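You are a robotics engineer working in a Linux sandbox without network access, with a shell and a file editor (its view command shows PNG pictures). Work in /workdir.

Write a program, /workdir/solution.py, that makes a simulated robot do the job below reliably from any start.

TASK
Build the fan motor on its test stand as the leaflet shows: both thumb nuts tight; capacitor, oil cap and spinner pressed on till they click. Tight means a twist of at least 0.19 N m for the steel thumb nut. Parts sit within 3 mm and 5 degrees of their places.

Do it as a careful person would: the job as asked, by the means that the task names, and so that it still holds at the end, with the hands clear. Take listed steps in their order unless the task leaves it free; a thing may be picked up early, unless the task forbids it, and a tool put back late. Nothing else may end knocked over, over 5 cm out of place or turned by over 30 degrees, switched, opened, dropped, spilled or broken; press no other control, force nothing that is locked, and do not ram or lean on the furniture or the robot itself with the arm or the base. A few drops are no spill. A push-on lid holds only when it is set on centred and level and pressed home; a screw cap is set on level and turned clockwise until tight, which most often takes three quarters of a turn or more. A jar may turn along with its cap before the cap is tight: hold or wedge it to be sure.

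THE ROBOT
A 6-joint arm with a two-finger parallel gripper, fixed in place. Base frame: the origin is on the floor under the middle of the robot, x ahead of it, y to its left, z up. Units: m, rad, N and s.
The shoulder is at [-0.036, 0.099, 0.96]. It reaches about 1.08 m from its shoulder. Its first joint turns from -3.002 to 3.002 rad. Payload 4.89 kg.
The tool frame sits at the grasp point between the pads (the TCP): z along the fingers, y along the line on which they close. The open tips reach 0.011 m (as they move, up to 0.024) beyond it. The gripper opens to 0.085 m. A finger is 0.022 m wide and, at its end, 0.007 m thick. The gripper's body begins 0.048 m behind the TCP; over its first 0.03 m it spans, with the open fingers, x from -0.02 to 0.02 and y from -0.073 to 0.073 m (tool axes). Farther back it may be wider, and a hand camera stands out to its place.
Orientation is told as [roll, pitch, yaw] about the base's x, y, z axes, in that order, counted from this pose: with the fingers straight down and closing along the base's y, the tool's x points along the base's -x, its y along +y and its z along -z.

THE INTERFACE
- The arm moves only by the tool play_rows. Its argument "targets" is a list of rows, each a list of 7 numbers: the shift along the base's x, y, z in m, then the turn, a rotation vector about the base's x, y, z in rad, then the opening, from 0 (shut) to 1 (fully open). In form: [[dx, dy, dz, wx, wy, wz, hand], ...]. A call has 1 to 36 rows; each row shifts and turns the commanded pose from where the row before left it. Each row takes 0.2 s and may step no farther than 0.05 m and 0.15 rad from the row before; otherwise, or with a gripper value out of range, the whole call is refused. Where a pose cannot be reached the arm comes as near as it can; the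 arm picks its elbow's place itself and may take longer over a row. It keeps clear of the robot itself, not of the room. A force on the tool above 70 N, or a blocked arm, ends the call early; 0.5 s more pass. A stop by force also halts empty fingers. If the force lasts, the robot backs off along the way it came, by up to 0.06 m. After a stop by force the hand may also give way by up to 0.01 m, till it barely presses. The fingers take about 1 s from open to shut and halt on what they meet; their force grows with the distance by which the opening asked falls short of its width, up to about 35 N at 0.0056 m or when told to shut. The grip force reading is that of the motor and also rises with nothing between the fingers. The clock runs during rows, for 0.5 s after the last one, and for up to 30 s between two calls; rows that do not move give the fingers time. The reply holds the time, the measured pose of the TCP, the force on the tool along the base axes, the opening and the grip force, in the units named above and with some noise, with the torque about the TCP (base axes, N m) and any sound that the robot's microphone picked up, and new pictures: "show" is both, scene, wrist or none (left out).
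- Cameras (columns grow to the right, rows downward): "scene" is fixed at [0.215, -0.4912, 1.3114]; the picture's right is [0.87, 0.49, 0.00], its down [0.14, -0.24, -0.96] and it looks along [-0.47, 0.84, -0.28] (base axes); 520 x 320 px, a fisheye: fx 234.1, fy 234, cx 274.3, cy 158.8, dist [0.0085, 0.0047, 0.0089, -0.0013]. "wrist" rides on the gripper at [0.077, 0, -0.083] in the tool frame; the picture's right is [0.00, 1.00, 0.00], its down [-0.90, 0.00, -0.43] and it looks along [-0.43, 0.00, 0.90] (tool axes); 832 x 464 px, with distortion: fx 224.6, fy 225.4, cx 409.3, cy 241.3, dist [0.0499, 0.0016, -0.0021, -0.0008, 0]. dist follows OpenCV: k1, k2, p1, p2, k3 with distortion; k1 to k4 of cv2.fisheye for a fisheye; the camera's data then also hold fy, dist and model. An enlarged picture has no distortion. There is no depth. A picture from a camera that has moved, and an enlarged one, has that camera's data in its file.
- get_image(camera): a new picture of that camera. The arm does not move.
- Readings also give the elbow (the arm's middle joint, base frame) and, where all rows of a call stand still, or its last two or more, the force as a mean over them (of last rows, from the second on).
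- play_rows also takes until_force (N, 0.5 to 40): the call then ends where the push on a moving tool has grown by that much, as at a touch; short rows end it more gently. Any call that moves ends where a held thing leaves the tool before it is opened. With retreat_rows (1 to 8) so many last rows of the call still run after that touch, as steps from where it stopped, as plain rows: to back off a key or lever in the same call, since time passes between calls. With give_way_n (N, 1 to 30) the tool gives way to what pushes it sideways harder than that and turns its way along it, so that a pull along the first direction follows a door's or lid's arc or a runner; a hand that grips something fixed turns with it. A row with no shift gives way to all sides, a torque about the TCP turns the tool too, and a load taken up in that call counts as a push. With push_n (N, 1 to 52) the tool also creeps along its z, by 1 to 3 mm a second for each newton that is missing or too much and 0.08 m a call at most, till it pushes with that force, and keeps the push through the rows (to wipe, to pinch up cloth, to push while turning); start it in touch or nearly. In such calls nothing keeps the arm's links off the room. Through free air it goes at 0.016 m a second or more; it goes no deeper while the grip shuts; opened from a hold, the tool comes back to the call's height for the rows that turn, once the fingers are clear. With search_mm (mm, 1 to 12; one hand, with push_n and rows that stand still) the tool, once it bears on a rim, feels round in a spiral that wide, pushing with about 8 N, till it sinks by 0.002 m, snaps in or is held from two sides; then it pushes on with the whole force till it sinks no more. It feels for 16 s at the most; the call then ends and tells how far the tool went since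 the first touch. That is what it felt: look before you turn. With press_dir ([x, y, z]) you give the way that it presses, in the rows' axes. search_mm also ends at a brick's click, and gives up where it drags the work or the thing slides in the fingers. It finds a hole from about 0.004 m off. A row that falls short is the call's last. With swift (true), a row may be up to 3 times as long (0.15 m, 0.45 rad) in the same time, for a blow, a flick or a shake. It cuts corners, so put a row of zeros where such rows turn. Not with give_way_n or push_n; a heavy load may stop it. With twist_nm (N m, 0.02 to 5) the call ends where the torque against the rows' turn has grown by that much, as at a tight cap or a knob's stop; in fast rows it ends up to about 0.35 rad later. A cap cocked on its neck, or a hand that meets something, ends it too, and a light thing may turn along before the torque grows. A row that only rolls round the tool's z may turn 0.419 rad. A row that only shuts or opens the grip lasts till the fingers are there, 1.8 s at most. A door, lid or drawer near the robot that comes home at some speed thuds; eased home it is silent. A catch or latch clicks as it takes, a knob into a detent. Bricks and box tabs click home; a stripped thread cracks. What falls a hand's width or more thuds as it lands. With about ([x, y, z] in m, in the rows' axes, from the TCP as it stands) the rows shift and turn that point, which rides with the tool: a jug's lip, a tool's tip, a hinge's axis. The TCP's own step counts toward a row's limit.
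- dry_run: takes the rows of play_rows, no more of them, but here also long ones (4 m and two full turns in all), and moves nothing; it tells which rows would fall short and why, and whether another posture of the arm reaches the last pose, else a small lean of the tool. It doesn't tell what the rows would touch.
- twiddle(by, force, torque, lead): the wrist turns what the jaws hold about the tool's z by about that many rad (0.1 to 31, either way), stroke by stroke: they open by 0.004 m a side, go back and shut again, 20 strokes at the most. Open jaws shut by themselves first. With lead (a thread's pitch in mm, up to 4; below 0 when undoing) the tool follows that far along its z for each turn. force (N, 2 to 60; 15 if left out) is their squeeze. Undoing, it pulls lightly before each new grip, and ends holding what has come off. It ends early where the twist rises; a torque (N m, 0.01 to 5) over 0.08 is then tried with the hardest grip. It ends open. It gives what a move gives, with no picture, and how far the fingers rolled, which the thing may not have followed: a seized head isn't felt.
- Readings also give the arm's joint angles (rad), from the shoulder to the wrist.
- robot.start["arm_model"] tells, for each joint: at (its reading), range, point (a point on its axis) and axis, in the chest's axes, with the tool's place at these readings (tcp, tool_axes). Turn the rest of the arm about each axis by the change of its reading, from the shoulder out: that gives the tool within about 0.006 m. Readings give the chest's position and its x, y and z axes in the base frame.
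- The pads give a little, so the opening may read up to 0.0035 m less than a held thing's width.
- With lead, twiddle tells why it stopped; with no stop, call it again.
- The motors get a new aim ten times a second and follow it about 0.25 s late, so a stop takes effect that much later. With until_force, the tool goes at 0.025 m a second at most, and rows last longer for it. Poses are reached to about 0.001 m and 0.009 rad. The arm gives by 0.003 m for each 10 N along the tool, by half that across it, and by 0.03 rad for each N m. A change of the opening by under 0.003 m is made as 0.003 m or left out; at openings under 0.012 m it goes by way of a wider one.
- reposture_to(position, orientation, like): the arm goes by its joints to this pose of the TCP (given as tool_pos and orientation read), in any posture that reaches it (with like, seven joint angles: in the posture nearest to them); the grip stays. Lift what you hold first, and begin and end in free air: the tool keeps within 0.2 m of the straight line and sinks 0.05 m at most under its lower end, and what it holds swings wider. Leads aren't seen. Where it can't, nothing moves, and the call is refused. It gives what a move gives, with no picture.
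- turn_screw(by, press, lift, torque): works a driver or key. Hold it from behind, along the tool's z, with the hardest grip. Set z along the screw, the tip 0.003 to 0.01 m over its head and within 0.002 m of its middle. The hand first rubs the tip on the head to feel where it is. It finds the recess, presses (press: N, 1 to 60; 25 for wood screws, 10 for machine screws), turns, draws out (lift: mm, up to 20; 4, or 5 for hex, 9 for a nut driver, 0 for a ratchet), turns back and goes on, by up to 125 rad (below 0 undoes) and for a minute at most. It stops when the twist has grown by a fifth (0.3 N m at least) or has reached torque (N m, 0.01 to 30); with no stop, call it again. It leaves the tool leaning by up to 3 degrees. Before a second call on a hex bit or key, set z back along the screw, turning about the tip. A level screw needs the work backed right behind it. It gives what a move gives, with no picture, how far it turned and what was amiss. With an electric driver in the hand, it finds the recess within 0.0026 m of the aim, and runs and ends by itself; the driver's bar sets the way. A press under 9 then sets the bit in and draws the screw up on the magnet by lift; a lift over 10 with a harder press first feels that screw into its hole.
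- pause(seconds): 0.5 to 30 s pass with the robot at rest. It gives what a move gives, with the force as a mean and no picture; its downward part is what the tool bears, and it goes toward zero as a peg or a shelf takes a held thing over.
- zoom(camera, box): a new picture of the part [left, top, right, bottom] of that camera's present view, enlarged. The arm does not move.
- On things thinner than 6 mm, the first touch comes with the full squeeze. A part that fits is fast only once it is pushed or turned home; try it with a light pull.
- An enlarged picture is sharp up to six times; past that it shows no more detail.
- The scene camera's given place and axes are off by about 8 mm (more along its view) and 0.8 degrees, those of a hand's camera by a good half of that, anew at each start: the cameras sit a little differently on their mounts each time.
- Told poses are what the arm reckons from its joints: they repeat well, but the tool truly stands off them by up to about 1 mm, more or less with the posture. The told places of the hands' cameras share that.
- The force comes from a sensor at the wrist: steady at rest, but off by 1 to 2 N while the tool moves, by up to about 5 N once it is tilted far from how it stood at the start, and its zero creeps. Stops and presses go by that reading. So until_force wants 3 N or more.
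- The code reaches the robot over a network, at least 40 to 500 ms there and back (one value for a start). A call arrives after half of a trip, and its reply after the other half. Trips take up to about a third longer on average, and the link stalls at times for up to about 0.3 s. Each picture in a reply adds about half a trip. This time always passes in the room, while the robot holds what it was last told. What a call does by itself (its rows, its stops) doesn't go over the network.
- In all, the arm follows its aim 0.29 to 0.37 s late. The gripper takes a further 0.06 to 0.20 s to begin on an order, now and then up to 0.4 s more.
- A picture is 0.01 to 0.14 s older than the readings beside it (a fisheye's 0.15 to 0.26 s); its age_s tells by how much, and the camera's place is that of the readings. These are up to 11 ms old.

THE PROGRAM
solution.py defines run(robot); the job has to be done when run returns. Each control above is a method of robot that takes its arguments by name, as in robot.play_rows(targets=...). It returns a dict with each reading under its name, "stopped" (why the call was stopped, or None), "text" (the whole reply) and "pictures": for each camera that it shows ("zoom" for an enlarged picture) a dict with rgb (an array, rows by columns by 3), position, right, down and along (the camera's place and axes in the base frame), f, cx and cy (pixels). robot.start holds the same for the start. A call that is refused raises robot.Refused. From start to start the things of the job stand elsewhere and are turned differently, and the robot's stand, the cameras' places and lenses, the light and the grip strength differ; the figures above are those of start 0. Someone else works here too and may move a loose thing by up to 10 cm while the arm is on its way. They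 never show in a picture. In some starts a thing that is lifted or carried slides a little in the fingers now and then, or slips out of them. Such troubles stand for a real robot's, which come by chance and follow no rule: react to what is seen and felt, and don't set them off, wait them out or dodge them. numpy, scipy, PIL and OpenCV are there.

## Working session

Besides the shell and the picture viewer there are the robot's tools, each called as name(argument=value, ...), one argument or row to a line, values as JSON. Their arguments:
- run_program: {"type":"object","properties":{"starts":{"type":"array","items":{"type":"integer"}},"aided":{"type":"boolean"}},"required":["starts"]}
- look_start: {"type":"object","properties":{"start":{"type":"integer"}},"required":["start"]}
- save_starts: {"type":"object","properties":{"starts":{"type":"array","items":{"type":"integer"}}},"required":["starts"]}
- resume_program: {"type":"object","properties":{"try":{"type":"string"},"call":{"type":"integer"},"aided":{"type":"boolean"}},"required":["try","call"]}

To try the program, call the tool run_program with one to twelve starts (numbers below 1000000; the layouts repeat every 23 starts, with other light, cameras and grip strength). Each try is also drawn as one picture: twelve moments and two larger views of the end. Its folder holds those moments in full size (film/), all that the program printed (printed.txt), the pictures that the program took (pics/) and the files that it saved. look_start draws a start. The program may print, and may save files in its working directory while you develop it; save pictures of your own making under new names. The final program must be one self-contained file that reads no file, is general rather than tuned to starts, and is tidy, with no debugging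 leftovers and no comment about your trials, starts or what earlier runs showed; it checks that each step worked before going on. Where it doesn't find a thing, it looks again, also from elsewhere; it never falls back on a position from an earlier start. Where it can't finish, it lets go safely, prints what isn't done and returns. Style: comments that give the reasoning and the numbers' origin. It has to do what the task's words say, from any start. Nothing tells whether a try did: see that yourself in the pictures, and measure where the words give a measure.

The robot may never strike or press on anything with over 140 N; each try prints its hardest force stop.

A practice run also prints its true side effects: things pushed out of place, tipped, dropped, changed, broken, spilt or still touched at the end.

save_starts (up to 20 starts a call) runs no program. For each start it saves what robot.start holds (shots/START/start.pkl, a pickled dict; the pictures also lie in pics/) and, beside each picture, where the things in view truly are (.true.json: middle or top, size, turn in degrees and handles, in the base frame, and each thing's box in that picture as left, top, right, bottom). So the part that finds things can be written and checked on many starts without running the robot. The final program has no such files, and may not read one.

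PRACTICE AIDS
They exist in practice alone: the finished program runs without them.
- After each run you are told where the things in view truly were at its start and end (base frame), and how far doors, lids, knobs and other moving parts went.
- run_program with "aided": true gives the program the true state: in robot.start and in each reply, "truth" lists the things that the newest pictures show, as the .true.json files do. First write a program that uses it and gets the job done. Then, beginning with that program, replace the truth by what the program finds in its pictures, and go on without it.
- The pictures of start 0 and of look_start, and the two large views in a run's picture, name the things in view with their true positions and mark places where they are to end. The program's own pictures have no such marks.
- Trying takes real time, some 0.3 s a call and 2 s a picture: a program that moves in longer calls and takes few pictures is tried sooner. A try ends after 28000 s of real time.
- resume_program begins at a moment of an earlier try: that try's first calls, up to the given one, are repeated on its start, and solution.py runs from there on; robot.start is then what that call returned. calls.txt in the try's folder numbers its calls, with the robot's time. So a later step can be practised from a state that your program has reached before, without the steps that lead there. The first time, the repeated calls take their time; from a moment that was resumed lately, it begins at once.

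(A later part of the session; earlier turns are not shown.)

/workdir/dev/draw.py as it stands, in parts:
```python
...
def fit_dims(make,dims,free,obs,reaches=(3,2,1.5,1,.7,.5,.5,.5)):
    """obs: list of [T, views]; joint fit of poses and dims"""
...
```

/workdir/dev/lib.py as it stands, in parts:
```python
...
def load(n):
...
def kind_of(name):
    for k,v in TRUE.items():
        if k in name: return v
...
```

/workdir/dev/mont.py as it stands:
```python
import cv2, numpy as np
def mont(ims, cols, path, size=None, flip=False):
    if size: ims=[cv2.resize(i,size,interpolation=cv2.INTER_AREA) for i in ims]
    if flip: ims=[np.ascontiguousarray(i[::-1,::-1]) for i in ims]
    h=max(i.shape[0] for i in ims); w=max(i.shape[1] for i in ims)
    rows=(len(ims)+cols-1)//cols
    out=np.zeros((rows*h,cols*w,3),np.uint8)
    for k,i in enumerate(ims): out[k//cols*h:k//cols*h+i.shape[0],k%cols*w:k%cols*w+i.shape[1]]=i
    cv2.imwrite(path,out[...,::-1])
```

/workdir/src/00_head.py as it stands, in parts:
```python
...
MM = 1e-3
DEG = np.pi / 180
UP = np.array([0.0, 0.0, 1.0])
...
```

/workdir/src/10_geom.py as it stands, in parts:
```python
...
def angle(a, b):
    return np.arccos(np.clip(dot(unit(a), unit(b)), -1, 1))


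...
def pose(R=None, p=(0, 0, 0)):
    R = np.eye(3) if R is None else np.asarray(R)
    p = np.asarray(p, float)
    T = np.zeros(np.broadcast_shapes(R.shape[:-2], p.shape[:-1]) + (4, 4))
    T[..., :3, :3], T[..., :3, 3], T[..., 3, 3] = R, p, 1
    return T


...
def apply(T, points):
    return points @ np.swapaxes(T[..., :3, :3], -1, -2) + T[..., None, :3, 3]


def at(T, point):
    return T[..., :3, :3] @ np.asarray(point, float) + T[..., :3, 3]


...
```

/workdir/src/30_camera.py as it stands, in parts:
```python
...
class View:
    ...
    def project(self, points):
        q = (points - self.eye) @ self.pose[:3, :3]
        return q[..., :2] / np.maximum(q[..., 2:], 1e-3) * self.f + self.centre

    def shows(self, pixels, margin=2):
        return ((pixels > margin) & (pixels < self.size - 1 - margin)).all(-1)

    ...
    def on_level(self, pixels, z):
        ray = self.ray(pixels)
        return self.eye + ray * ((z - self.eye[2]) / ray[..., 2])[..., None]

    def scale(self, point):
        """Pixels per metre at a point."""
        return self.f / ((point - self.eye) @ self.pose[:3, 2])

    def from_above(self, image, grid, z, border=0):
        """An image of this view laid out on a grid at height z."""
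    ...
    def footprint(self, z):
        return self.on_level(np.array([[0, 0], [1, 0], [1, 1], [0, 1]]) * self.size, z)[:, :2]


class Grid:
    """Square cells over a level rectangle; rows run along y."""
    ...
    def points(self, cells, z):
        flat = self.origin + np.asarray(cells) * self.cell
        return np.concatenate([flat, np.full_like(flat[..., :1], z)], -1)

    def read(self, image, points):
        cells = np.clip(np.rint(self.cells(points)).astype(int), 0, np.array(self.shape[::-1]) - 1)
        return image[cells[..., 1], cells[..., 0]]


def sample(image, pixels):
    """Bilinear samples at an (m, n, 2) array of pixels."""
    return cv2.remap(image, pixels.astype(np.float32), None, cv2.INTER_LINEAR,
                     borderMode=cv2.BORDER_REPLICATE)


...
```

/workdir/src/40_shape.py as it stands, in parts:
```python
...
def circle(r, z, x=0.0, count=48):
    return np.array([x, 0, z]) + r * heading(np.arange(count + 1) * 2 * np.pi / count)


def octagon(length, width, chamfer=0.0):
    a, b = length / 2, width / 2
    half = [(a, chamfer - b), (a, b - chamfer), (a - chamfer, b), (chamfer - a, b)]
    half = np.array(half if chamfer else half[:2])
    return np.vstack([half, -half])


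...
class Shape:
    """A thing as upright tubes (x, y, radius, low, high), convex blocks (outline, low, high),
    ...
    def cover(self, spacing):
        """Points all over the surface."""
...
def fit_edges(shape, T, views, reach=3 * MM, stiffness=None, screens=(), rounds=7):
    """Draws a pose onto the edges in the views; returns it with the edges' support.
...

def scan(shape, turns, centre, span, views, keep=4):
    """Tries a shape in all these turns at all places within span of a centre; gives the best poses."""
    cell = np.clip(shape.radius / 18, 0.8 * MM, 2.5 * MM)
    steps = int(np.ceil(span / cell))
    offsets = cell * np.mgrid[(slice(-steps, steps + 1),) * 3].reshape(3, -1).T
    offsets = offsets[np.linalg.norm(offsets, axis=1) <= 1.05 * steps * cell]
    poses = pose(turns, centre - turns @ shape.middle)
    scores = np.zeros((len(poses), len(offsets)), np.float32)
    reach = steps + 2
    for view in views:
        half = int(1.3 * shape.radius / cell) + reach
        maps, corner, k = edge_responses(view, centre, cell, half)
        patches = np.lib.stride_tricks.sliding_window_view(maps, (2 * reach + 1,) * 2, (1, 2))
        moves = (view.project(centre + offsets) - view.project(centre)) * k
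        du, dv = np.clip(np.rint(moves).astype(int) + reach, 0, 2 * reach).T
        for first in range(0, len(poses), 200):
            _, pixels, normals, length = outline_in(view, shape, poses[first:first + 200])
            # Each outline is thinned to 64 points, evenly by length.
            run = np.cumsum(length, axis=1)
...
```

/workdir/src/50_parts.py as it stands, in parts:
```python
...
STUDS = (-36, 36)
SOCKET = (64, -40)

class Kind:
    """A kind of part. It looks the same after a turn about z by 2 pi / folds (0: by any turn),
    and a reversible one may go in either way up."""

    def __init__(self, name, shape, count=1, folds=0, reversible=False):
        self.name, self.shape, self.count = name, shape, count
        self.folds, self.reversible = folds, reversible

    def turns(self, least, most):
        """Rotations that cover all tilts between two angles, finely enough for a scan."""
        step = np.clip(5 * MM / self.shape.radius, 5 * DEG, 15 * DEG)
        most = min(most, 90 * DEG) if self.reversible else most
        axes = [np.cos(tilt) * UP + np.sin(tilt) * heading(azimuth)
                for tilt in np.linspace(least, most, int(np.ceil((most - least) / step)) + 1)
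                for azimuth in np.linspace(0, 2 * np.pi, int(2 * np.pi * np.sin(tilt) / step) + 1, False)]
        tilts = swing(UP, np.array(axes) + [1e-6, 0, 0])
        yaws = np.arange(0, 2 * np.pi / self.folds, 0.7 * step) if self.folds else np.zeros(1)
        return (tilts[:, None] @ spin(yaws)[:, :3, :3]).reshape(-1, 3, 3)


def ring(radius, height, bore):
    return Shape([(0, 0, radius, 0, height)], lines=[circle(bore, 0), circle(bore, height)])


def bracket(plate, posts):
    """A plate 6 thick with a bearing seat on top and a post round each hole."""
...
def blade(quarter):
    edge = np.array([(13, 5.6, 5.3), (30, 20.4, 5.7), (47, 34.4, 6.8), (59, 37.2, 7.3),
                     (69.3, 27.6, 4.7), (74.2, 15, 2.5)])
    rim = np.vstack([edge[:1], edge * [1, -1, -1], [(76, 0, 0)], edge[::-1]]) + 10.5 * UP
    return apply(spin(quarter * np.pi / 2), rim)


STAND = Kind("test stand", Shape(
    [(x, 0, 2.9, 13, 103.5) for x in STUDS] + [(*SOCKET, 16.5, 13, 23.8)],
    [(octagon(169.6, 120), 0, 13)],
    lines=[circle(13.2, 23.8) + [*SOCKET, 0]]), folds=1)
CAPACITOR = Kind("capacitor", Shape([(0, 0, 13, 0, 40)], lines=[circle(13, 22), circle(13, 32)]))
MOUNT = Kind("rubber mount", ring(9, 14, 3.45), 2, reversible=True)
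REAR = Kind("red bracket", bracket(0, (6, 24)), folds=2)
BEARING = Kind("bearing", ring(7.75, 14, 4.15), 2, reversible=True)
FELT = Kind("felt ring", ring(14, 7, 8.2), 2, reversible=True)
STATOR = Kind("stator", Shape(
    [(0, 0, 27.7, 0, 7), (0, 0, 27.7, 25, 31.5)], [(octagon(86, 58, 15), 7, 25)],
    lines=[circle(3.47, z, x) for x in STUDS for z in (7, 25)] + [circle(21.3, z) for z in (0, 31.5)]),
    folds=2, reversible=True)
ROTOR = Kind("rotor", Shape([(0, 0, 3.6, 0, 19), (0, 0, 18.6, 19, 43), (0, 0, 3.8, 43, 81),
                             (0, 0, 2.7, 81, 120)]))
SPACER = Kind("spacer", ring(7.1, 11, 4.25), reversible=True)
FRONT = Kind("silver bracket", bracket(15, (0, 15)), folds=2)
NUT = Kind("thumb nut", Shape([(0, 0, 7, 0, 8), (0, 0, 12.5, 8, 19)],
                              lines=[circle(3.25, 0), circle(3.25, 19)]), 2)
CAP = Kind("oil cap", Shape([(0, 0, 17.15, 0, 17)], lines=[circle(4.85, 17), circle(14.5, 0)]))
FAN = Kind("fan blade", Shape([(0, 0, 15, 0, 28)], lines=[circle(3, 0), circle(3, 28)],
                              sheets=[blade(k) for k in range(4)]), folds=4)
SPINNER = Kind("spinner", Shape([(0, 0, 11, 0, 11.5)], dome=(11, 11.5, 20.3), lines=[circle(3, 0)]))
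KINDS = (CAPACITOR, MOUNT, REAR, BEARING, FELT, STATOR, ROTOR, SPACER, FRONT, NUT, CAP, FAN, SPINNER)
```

View /workdir/pics/v.png

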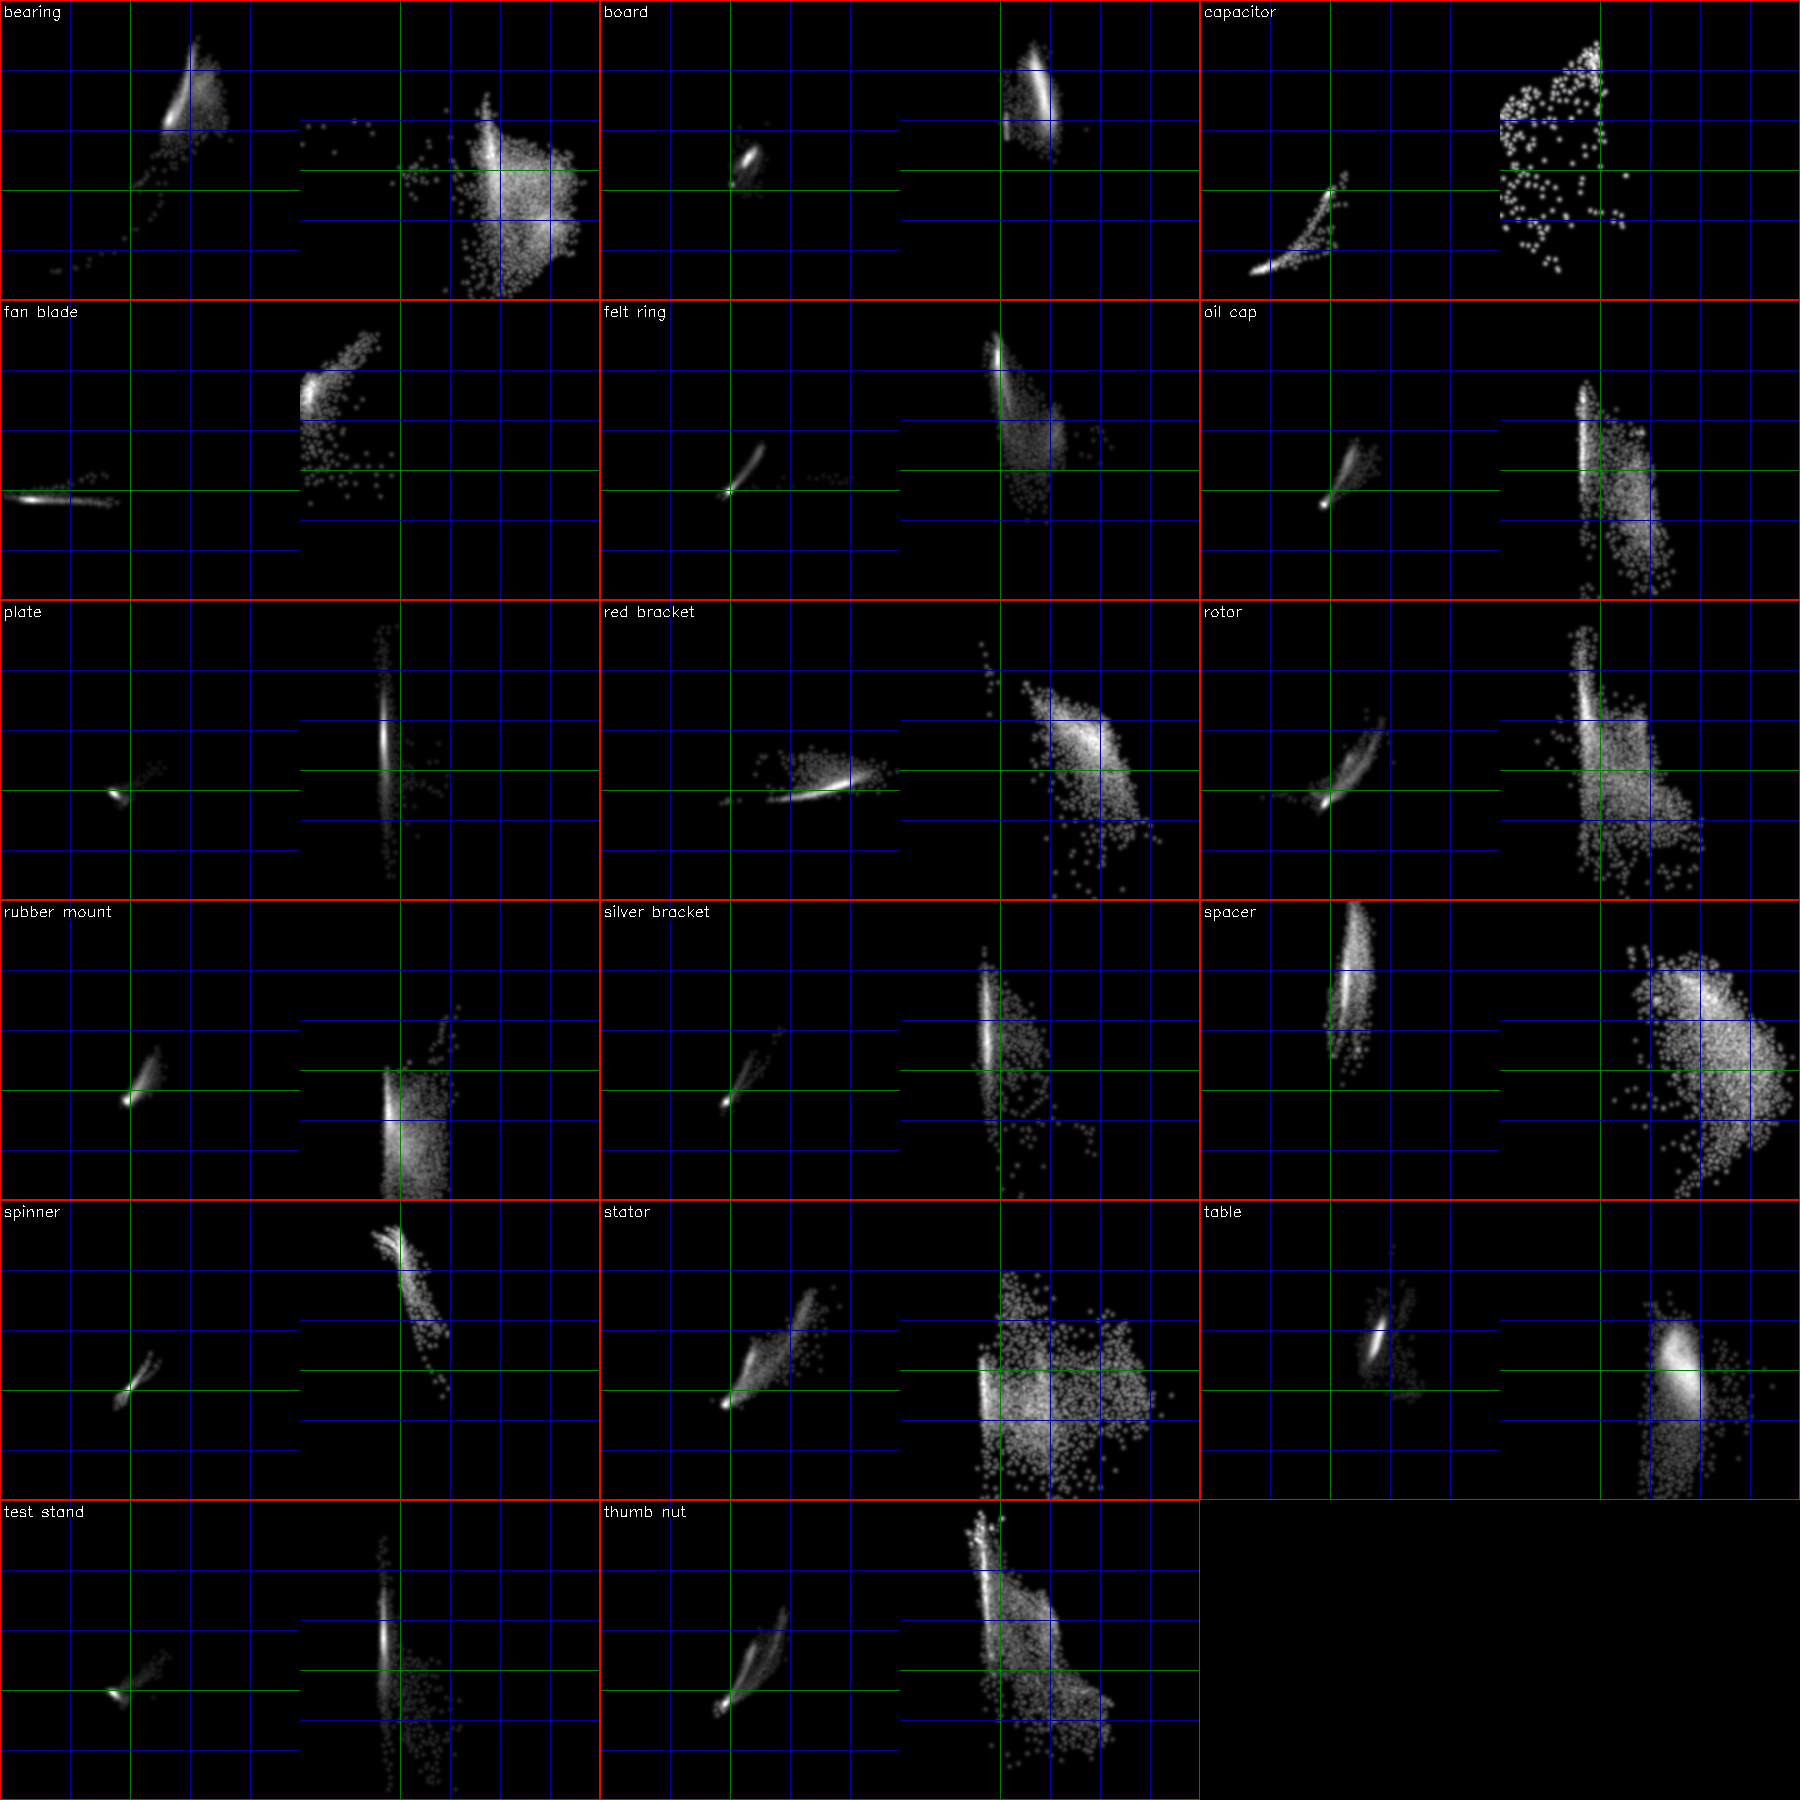

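```bash
cd /workdir
cat > src/55_find.py <<'E'
# ------------------------------------------------------------- finding parts
# A colour is told by a = log(red / green) and b = log(green / blue). Shade hardly changes
# them, and a colour cast only shifts them; they are shifted back until felt is at (0, 0).

BENCH_COLOUR = np.array([0.40, 0.43])
STAND_COLOUR = np.array([-0.13, -0.03])
COLOURS = {
    "slate": lambda a, b: (abs(a + 0.135) < 0.05) & (abs(b + 0.03) < 0.065),
    "grey": lambda a, b: (abs(a + 0.01) < 0.07) & (abs(b + 0.11) < 0.085),
    "white": lambda a, b: (abs(a) < 0.07) & (abs(b - 0.02) < 0.085),
    "red": lambda a, b: (a > 0.45) & (b < 0.25 * a),
    "teal": lambda a, b: (a < -0.3) & (abs(b + 0.05) < 0.15),
    "blue": lambda a, b: b < -0.3,
    "yellow": lambda a, b: (a < 0.34) & (b > a + 0.45),
    "bronze": lambda a, b: (a > 0.25) & (b > a + 0.19) & (b < a + 0.7),
    "pine": lambda a, b: (abs(a - 0.16) < 0.09) & (abs(b - 0.28) < 0.13),
}


def chroma(rgb):
    tone = np.log(cv2.GaussianBlur(rgb.astype(np.float32), (0, 0), 1.3) + 8)
    return tone[..., :2] - tone[..., 1:]


def cast_by_bench(pictures):
    """The colour cast, from the commonest brown in some pictures: that of the bench top."""
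    colours = np.vstack([chroma(rgb)[::4, ::4].reshape(-1, 2) for rgb in pictures])
    middle = BENCH_COLOUR + [0.05, 0.12]    # workshop light is warm
    for radius in (0.2, 0.15, 0.1):
        near = np.linalg.norm(colours - middle, axis=1) < radius
        middle = np.median(colours[near], axis=0) if near.any() else middle
    return middle - BENCH_COLOUR


def cast_by_stand(views, stand):
    """The colour cast, more exactly, from the stand's plain plate."""
    spots = apply(stand, np.mgrid[-70:71:10, -45:46:10, 13:14].reshape(3, -1).T * MM)
    seen = [sample(chroma(view.rgb), view.project(spots)[None])[0][view.shows(view.project(spots))]
            for view in views]
    return np.median(np.vstack(seen), axis=0) - STAND_COLOUR


def painted(rgb, colour, cast):
    mask = COLOURS[colour](*np.moveaxis(chroma(rgb) - cast, -1, 0))
    if colour in ("grey", "white"):
        mask |= rgb.min(2) > 240    # glare has no colour
    return np.uint8(mask & (rgb.max(2) > 8))


def silhouette(view, things, grow=1.0 * MM):
    """The pixels that these things cover."""
    mask = np.zeros(view.rgb.shape[:2], np.uint8)
    for thing in things:
        pixels = view.project(thing.skin)
        u, v = np.rint(pixels[view.shows(pixels, 0)]).astype(int).T
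        if len(u):
            dots = np.zeros_like(mask)
            dots[v, u] = 1
            size = 2 * int((grow + MM) * view.scale(thing.centre)) + 1
            mask |= cv2.dilate(dots, cv2.getStructuringElement(cv2.MORPH_ELLIPSE, (size, size)))
    return mask


class Thing:
    """A part, or the stand, where it is."""

    def __init__(self, kind, T, support=1.0):
        self.kind, self.pose, self.support = kind, T, support

    @property
    def centre(self):
        return at(self.pose, self.kind.core)

    @property
    def skin(self):
        return apply(self.pose, self.kind.shape.skin)


def blobs(kind, views, masks, grid, bench):
    """Places where the views agree on a patch of the part's colour and size, the clearest first."""
    levels = bench + np.arange(6, 64, 4) * MM
    sigma = 0.6 * kind.patch / grid.cell
    strength = []
    for z in levels:
        votes, seen = np.zeros((2, *grid.shape), np.float32)
        for view, mask in zip(views, masks):
            flat = view.from_above(mask + 1, grid, z)
            votes += flat > 1
            seen += flat > 0
        agreed = (votes / (seen + 0.7)) ** 2
        strength.append(cv2.GaussianBlur(agreed, (0, 0), sigma) - cv2.GaussianBlur(agreed, (0, 0), 2 * sigma))
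    level, best = np.argmax(strength, axis=0), np.max(strength, axis=0)
    peaks = (best == cv2.dilate(best, np.ones((2 * int(1.5 * sigma) + 1,) * 2))) & (best > 0.012)
    return [grid.points([u, v], levels[level[v, u]])
            for v, u in sorted(np.argwhere(peaks), key=lambda cell: -best[tuple(cell)])]


def best_views(views, point, radius, most=6):
    """The views that show the most of a ball, from as many sides as can be."""
    def margin(view):
        pixel = view.project(point)
        return min(*pixel, *(view.size - pixel)) / view.scale(point) / radius

    left, chosen = sorted((v for v in views if margin(v) > 0.3), key=margin, reverse=True), []
    while left and len(chosen) < most:
        chosen.append(max(left, key=lambda v: min(margin(v), 1) * min(
            [angle(v.eye - point, other.eye - point) for other in chosen] + [0.5])))
        left.remove(chosen[-1])
    return chosen


def recognise(kind, seed, views, bench, screens=()):
    """The best pose of a kind of part near a seed, or None. Likelier tilts are tried first."""
    views = best_views(views, seed, kind.patch)
    if len(views) < 2:
        return None
    best, shape = None, kind.shape
    for tilts in kind.tilts:
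        for T in scan(shape, kind.turns(*tilts), kind.core, seed - 0.25 * kind.patch * UP,
                      4 * MM + 0.45 * kind.patch, views):
            T, support, _ = fit_edges(shape, T, views, max(2 * MM, shape.radius / 14), screens=screens)
            rests = -3 * MM < apply(T, shape.skin)[:, 2].min() - bench < 30 * MM
            if rests and (best is None or support > best.support):
                best = Thing(kind, T, support)
        if best and best.support > kind.clear:
            break
    return best


def find(kind, count, views, grid, bench, cast, known):
    """Up to count parts of a kind, other than the known things."""
    masks = [painted(view.rgb, kind.colour, cast) & ~silhouette(view, known) for view in views]
    screens = [(thing.kind.shape, thing.pose) for thing in known]
    found = []
    for seed in blobs(kind, views, masks, grid, bench)[:count + 7]:
        near = [s for s in screens if np.linalg.norm(at(s[1], s[0].middle) - seed)
                < s[0].radius + kind.shape.radius + 0.02]
        thing = recognise(kind, seed, views, bench, near)
        if DEBUG: print('   ', kind.name, seed.round(3), thing and round(thing.support, 2))
        if thing is None or thing.support < 0.7 * kind.clear:
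            continue
        rivals = [t for t in found if np.linalg.norm(t.centre - thing.centre) < kind.patch]
        if all(rival.support < thing.support for rival in rivals):
            found = [t for t in found if t not in rivals] + [thing]
        if sum(t.support > kind.clear for t in found) >= count:
            break
    return sorted(found, key=lambda t: -t.support)[:count]


E
python3 - <<'E'
s=open('src/40_shape.py').read()
s=s.replace("def scan(shape, turns, centre, span, views, keep=4):","def scan(shape, turns, core, centre, span, views, keep=4):")
s=s.replace('"""Tries a shape in all these turns at all places within span of a centre; gives the best poses."""','"""Tries a shape in all these turns, with its core anywhere within span of a centre."""')
s=s.replace("poses = pose(turns, centre - turns @ shape.middle)","poses = pose(turns, centre - turns @ core)")
s=s.replace("half = int(1.3 * shape.radius / cell) + reach","half = int(1.3 * (shape.radius + np.linalg.norm(core - shape.middle)) / cell) + reach")
open('src/40_shape.py','w').write(s)
s=open('src/50_parts.py').read()
a=s.index("class Kind"); b=s.index("    def turns")
s=s[:a]+'''class Kind:
    """A kind of part.

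    colour, patch: it shows a patch of this colour and radius (mm) around its core.
    clear: the share of its edges that shows when it is in plain view.
    folds: it looks the same after a turn about z by 2 pi / folds (0: by any turn).
    reversible: it may go in either way up.
    """

    def __init__(self, name, shape, colour, patch, clear, folds=0, reversible=False, core=None):
        self.name, self.shape, self.colour = name, shape, colour
        self.patch, self.clear = patch * MM, clear
        self.folds, self.reversible = folds, reversible
        self.core = shape.middle if core is None else core * MM * UP
        bounds = (0, 20, 60, 100, 180) if folds else (0, 180)
        self.tilts = [(a * DEG, b * DEG) for a, b in zip(bounds, bounds[1:])
                      if a < 90 or not reversible]

'''+s[b:]
s=s[:s.index("STAND = Kind")]+'''STAND = Kind("test stand", Shape(
    [(x, 0, 2.9, 13, 103.5) for x in STUDS] + [(*SOCKET, 16.5, 13, 23.8)],
    [(octagon(169.6, 120), 0, 13)], lines=[circle(13.2, 23.8) + [*SOCKET, 0]]),
    "slate", 60, 0.55, folds=1, core=7)
STAND.tilts = [(0, 0)]
CAPACITOR = Kind("capacitor", Shape(
    [(0, 0, 12.9, 0, 40)], lines=[circle(12.9, 21.8), circle(12.9, 32.1)]), "blue", 20, 0.65)
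MOUNT = Kind("rubber mount", ring(9, 14, 3.4), "grey", 9, 0.7, reversible=True)
REAR = Kind("red bracket", bracket(0, (6, 24)), "red", 30, 0.65, folds=2, core=8)
BEARING = Kind("bearing", ring(7.8, 14, 4.1), "bronze", 8, 0.7, reversible=True)
FELT = Kind("felt ring", ring(14, 7, 8.1), "white", 14, 0.7, reversible=True)
STATOR = Kind("stator", Shape(
    [(0, 0, 27.7, 0.5, 7), (0, 0, 27.7, 25, 31.5)], [(octagon(86, 58, 15), 7, 25)],
    lines=[circle(3.45, z, x) for x in STUDS for z in (7, 25)] + [circle(21.3, z) for z in (0.5, 31.5)]),
    "grey", 42, 0.6, folds=2, reversible=True)
ROTOR = Kind("rotor", Shape(
    [(0, 0, 3.6, 0, 19), (0, 0, 18.6, 19, 43), (0, 0, 3.8, 43, 81), (0, 0, 2.7, 81, 120)]),
    "grey", 22, 0.5, core=33)
SPACER = Kind("spacer", ring(7.1, 11, 4.2), "yellow", 8, 0.7, reversible=True)
FRONT = Kind("silver bracket", bracket(15, (0, 15)), "grey", 30, 0.62, folds=2, core=16)
NUT = Kind("thumb nut", Shape(
    [(0, 0, 7, 0, 8), (0, 0, 12.5, 8, 19)], lines=[circle(3.2, 0), circle(3.2, 19)]),
    "grey", 12, 0.62, core=13)
CAP = Kind("oil cap", Shape(
    [(0, 0, 17.15, 0, 17)], lines=[circle(4.8, 17), circle(14.5, 0)]), "grey", 17, 0.7)
FAN = Kind("fan blade", Shape(
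    [(0, 0, 15, 0, 28)], lines=[circle(3, 0), circle(3, 28)], sheets=[blade(k) for k in range(4)]),
    "teal", 65, 0.62, folds=4, core=5)
SPINNER = Kind("spinner", Shape(
    [(0, 0, 11, 0, 11.5)], dome=(11, 11.5, 20.3), lines=[circle(3, 0)]), "white", 11, 0.65)

# The kit in the order of search: bold and plain things first, so that they cannot be taken for others.
KIT = ((FAN, 1), (REAR, 1), (CAPACITOR, 1), (SPACER, 1), (FELT, 2), (STATOR, 1), (FRONT, 1),
       (CAP, 1), (ROTOR, 1), (NUT, 2), (MOUNT, 2), (SPINNER, 1), (BEARING, 2))


'''
open('src/50_parts.py','w').write(s)
E
echo "DEBUG=False" >> dev/lib.py
cat > dev/t10.py <<'E'
from draw import *
import lib
lib.DEBUG='-v' in sys.argv
for n in [int(a) for a in sys.argv[1:] if a!='-v']:
    d=load(n); vs=d['survey']; fits=pickle.load(open(f'dev/cal/fit{n}.pkl','rb')); t0=time.time()
    fp=np.vstack([v.footprint(d['z']) for v in vs[:13]]); grid=Grid(fp.min(0),fp.max(0),2*MM)
    cast=cast_by_bench([v.rgb for v in vs])
    known=find(STAND,1,vs,grid,d['z'],cast,[]); c2=cast_by_stand(vs,known[0].pose); rep=[]; tm=[]
    for K,cnt in KIT:
        t1=time.time(); f=find(K,cnt,vs,grid,d['z'],c2,known); known+=f; tm.append(round(time.time()-t1))
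        if len(f)<cnt: rep.append('MISSING '+K.name)
    for nm,T,s,t in fits:
        K=kind_of(t['name']); c=[th for th in known if th.kind is K]
        if not c: continue
        th=min(c,key=lambda th:np.linalg.norm(th.centre-at(T,K.core))); e=np.linalg.norm(th.centre-at(T,K.core))/MM; a=angle(T[:3,2],th.pose[:3,2])/DEG
        if K.reversible: a=min(a,180-a)
        if K is SPINNER: a=abs(angle(th.pose[:3,2],UP)/DEG-t['tilt']); e=max(0,e-4)
        if e>1.5 or a>4: rep.append('%s e%.1f a%.0f s%.2f'%(nm,e,a,th.support))
    print(n,'t',round(time.time()-t0),tm,(cast-c2).round(2),' '.join('%.2f'%t.support for t in known),rep,flush=True)
    pickle.dump((c2,[(t.kind.name,t.pose,t.support) for t in known]),open(f'dev/cal/found{n}.pkl','wb'))
E
export OMP_NUM_THREADS=1 OPENBLAS_NUM_THREADS=1; python3 dev/t10.py 0 -v
```

```text
    test stand [0.538 0.61  0.767] 0.72
    fan blade [0.814 0.376 0.775] 0.8
    red bracket [0.44  0.676 0.771] 0.8
    capacitor [0.48  0.93  0.783] 0.75
    spacer [0.666 0.636 0.771] 0.82
    felt ring [0.712 0.774 0.767] None
    felt ring [0.7   0.26  0.783] 0.44
    felt ring [0.94  0.662 0.767] 0.46
    felt ring [0.652 0.812 0.775] 0.57
    felt ring [0.592 0.806 0.823] None
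    felt ring [0.308 1.064 0.799] 0.6
    felt ring [0.588 0.88  0.767] 0.4
    felt ring [0.394 0.474 0.775] 0.26
    felt ring [0.318 0.776 0.779] 0.9
    stator [0.45  1.008 0.803] None
    stator [0.342 0.866 0.787] 0.27
    stator [0.356 0.414 0.767] None
    stator [0.762 0.83  0.799] None
    stator [0.634 0.84  0.775] 0.23Traceback (most recent call last):
  File "/workdir/dev/t10.py", line 10, in <module>
    t1=time.time(); f=find(K,cnt,vs,grid,d['z'],c2,known); known+=f; tm.append(round(time.time()-t1))
                      ~~~~^^^^^^^^^^^^^^^^^^^^^^^^^^^^^^^
  File "/workdir/src/55_find.py", line 138, in find
    thing = recognise(kind, seed, views, bench, near)
  File "/workdir/src/55_find.py", line 119, in recognise
    for T in scan(shape, kind.turns(*tilts), kind.core, seed - 0.25 * kind.patch * UP,
             ~~~~^^^^^^^^^^^^^^^^^^^^^^^^^^^^^^^^^^^^^^^^^^^^^^^^^^^^^^^^^^^^^^^^^^^^^
                  4 * MM + 0.45 * kind.patch, views):
                  ^^^^^^^^^^^^^^^^^^^^^^^^^^^^^^^^^^
  File "/workdir/src/40_shape.py", line 220, in scan
    maps, corner, k = edge_responses(view, centre, cell, half)
                      ~~~~~~~~~~~~~~^^^^^^^^^^^^^^^^^^^^^^^^^^
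  File "/workdir/src/40_shape.py", line 195, in edge_responses
    tone = cv2.GaussianBlur(view.tone, (0, 0), 0.4 / k) if k < 0.7 else view.tone
           ~~~~~~~~~~~~~~~~^^^^^^^^^^^^^^^^^^^^^^^^^^^^
cv2.error: OpenCV(4.12.0) /io/opencv/modules/imgproc/src/smooth.dispatch.cpp:293: error: (-215:Assertion failed) ksize.width > 0 && ksize.width % 2 == 1 && ksize.height > 0 && ksize.height % 2 == 1 in function 'createGaussianKernels'
```

```bash
cd /workdir && cat > dev/t11.py <<'E'
from draw import *
pal=dict(pine=(200,180,120),slate=(0,120,80),grey=(120,120,255),white=(255,255,255),red=(255,0,0),teal=(0,255,255),blue=(0,0,255),yellow=(255,255,0),bronze=(255,120,0))
ims=[]
for a in sys.argv[1:]:
    n,k=map(int,a.split(':')); d=load(n); S=[T for nm,T,_,_ in pickle.load(open(f'dev/cal/fit{n}.pkl','rb')) if nm=='test stand'][0]
    cast=cast_by_stand(d['survey'],S); rgb=d['survey'][k].rgb if k>=0 else d['log'][0]['pic']['rgb']
    if k<0: c2=cast_by_bench([rgb]); print(cast,c2); cast=c2
    o=rgb//4
    for c,v in pal.items(): o[painted(rgb,c,cast)>0]=v
    ims+=[rgb,o]
mont(ims,4,'pics/v.png',(480,266),True)
E
python3 dev/t11.py 0:-1 6:-1 0:2 0:9 0:10 0:8 2:9 2:10 8:9 8:2 6:8 6:10
```

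```text
[0.0373 0.1057] [0.0401 0.1106]
[-0.0281  0.0045] [-0.0195  0.0259]
```

View /workdir/pics/v.png

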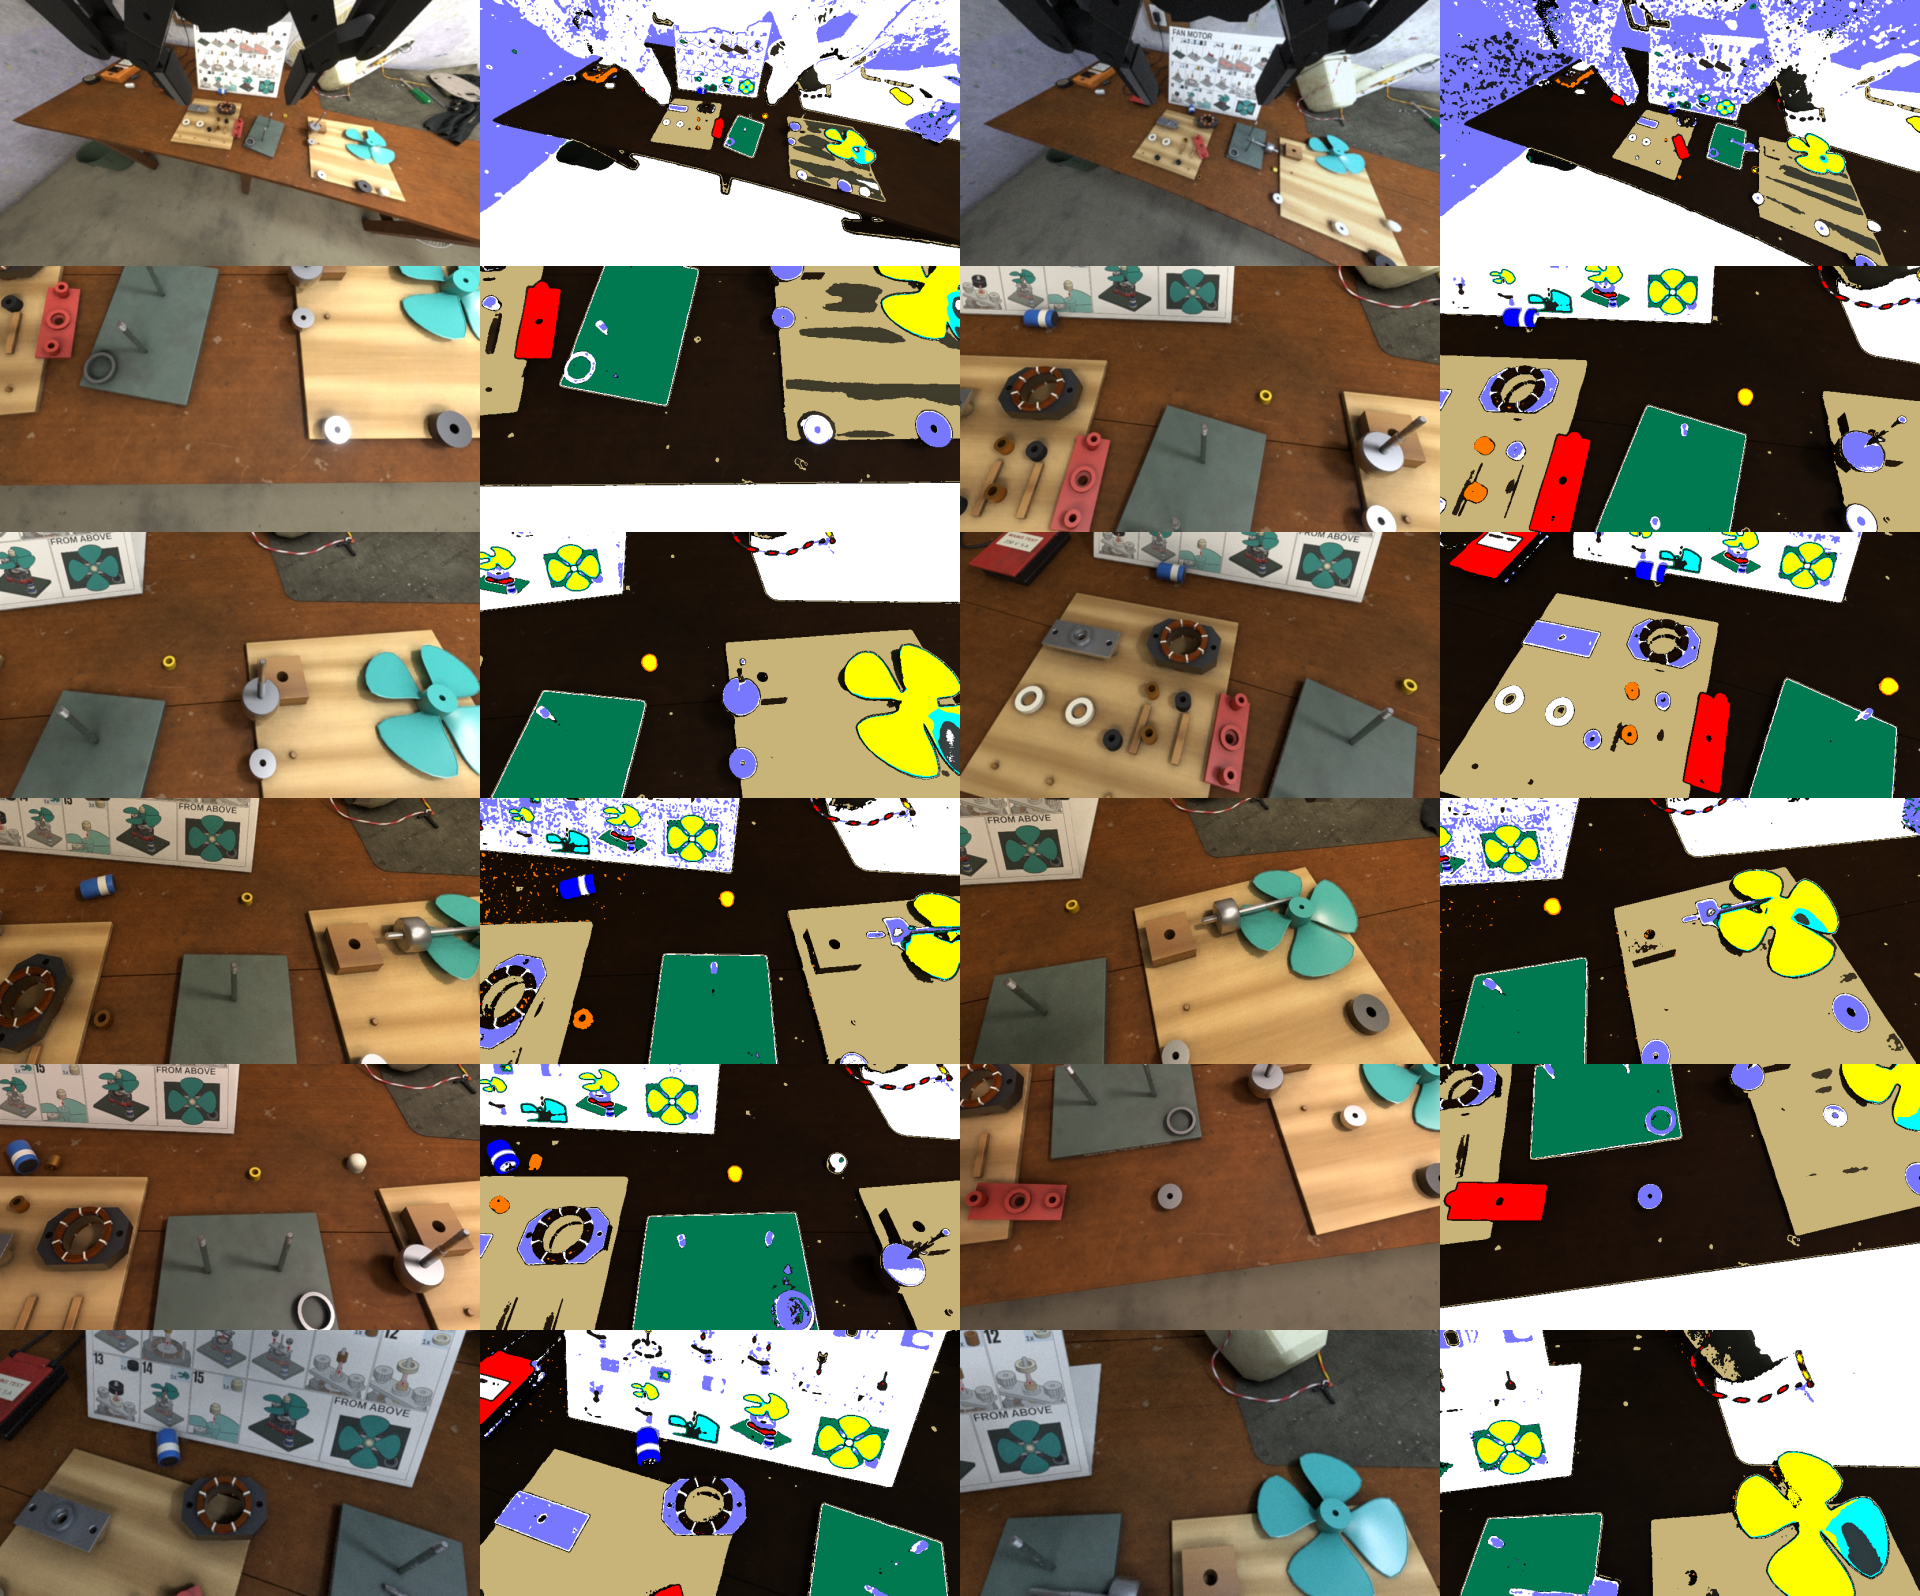

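```bash
cd /workdir && python3 - <<'E'
s=open('src/55_find.py').read()
s=s.replace('"yellow": lambda a, b: (a < 0.34) & (b > a + 0.45),','"yellow": lambda a, b: (abs(a - 0.15) < 0.19) & (b > a + 0.45),')
s=s.replace('''    "red":''','''    "plain": lambda a, b: (abs(a) < 0.085) & (abs(b + 0.04) < 0.16),
    "red":''')
a=s.index("def painted"); b=s.index("def silhouette")
s=s[:a]+'''def painted(rgb, colour, cast):
    a, b = np.moveaxis(chroma(rgb) - cast, -1, 0)
    mask = COLOURS[colour](a, b)
    if colour == "grey":
        mask |= (rgb.min(2) > 215) & COLOURS["plain"](a, b)    # glare has no colour
    return np.uint8(mask)


def disc(radius):
    return cv2.getStructuringElement(cv2.MORPH_ELLIPSE, (2 * int(radius) + 1,) * 2)


def backdrop(view, cast, bench):
    """Colourless areas wider than any part: floor, mat, leaflet and the hand itself."""
    cell = 4 * MM * view.scale(view.on_level(view.size / 2, bench))
    plain = cv2.resize(np.float32(painted(view.rgb, "plain", cast)), None, fx=1 / cell, fy=1 / cell,
                       interpolation=cv2.INTER_AREA)
    wide = cv2.dilate(np.uint8(cv2.GaussianBlur(plain, (0, 0), 6) > 0.7), disc(6))
    return cv2.resize(wide, tuple(view.size), interpolation=cv2.INTER_NEAREST)


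'''+s[b:]
s=s.replace('''            size = 2 * int((grow + MM) * view.scale(thing.centre)) + 1
            mask |= cv2.dilate(dots, cv2.getStructuringElement(cv2.MORPH_ELLIPSE, (size, size)))
''','''            mask |= cv2.dilate(dots, disc((grow + MM) * view.scale(thing.centre)))
''')
s=s.replace('''    screens = [(thing.kind''','''    if kind.colour in ("grey", "white"):
        masks = [mask & ~backdrop(view, cast, bench) for view, mask in zip(views, masks)]
    screens = [(thing.kind''')
s=s.replace("return min(*pixel, *(view.size - pixel)) / view.scale(point) / radius","return min(*pixel, *(view.size - pixel)) / abs(view.scale(point)) / radius")
open('src/55_find.py','w').write(s)
E
export OMP_NUM_THREADS=1 OPENBLAS_NUM_THREADS=1; python3 dev/t10.py 0 -v
```

```text
    test stand [0.538 0.61  0.767] 0.72
    fan blade [0.814 0.376 0.775] 0.8
    red bracket [0.44  0.676 0.771] 0.8
    capacitor [0.48  0.93  0.783] 0.75
    spacer [0.666 0.636 0.771] 0.82
    felt ring [0.712 0.774 0.767] None
    felt ring [0.646 0.808 0.783] 0.48
    felt ring [0.574 0.854 0.799] 0.54
    felt ring [0.596 0.862 0.775] 0.59
    felt ring [0.308 1.064 0.799] 0.6
    felt ring [0.318 0.776 0.779] 0.9
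    felt ring [0.798 0.834 0.799] 0.46
    felt ring [0.6   0.802 0.823] None
    felt ring [0.272 0.818 0.779] 0.9
    stator [0.342 0.868 0.787] 0.22
    stator [0.712 0.784 0.767] None
    stator [0.6   0.872 0.767] 0.23
    stator [0.688 0.514 0.815] 0.17
    stator [0.664 0.294 0.787] 0.16
    stator [0.8   0.852 0.783] None
    stator [0.58  0.378 0.787] None
    stator [0.476 0.776 0.795] 0.33
    silver bracket [0.714 0.782 0.767] None
    silver bracket [0.346 0.864 0.787] 0.73
    oil cap [0.688 0.514 0.815] None
    oil cap [0.698 0.768 0.787] 0.59
    oil cap [0.666 0.294 0.783] 0.85
    rotor [0.688 0.514 0.815] 0.57
    thumb nut [0.65  0.48  0.787] 0.81
    thumb nut [0.582 0.378 0.787] 0.72
    rubber mount [0.42  0.74  0.779] 0.82
    rubber mount [0.34  0.736 0.783] 0.83
    spinner [0.654 0.81  0.775] 0.37
    spinner [0.686 0.758 0.795] 0.39
    spinner [0.31  1.066 0.795] 0.68
    bearing [0.394 0.768 0.771] 0.82
    bearing [0.374 0.726 0.775] 0.79
0 t 457 [6, 8, 2, 2, 5, 325, 83, 4, 4, 3, 3, 3, 3] [-0.  0.] 0.72 0.80 0.80 0.75 0.82 0.90 0.90 0.73 0.85 0.57 0.81 0.72 0.83 0.82 0.68 0.82 0.79 ['MISSING stator']
```

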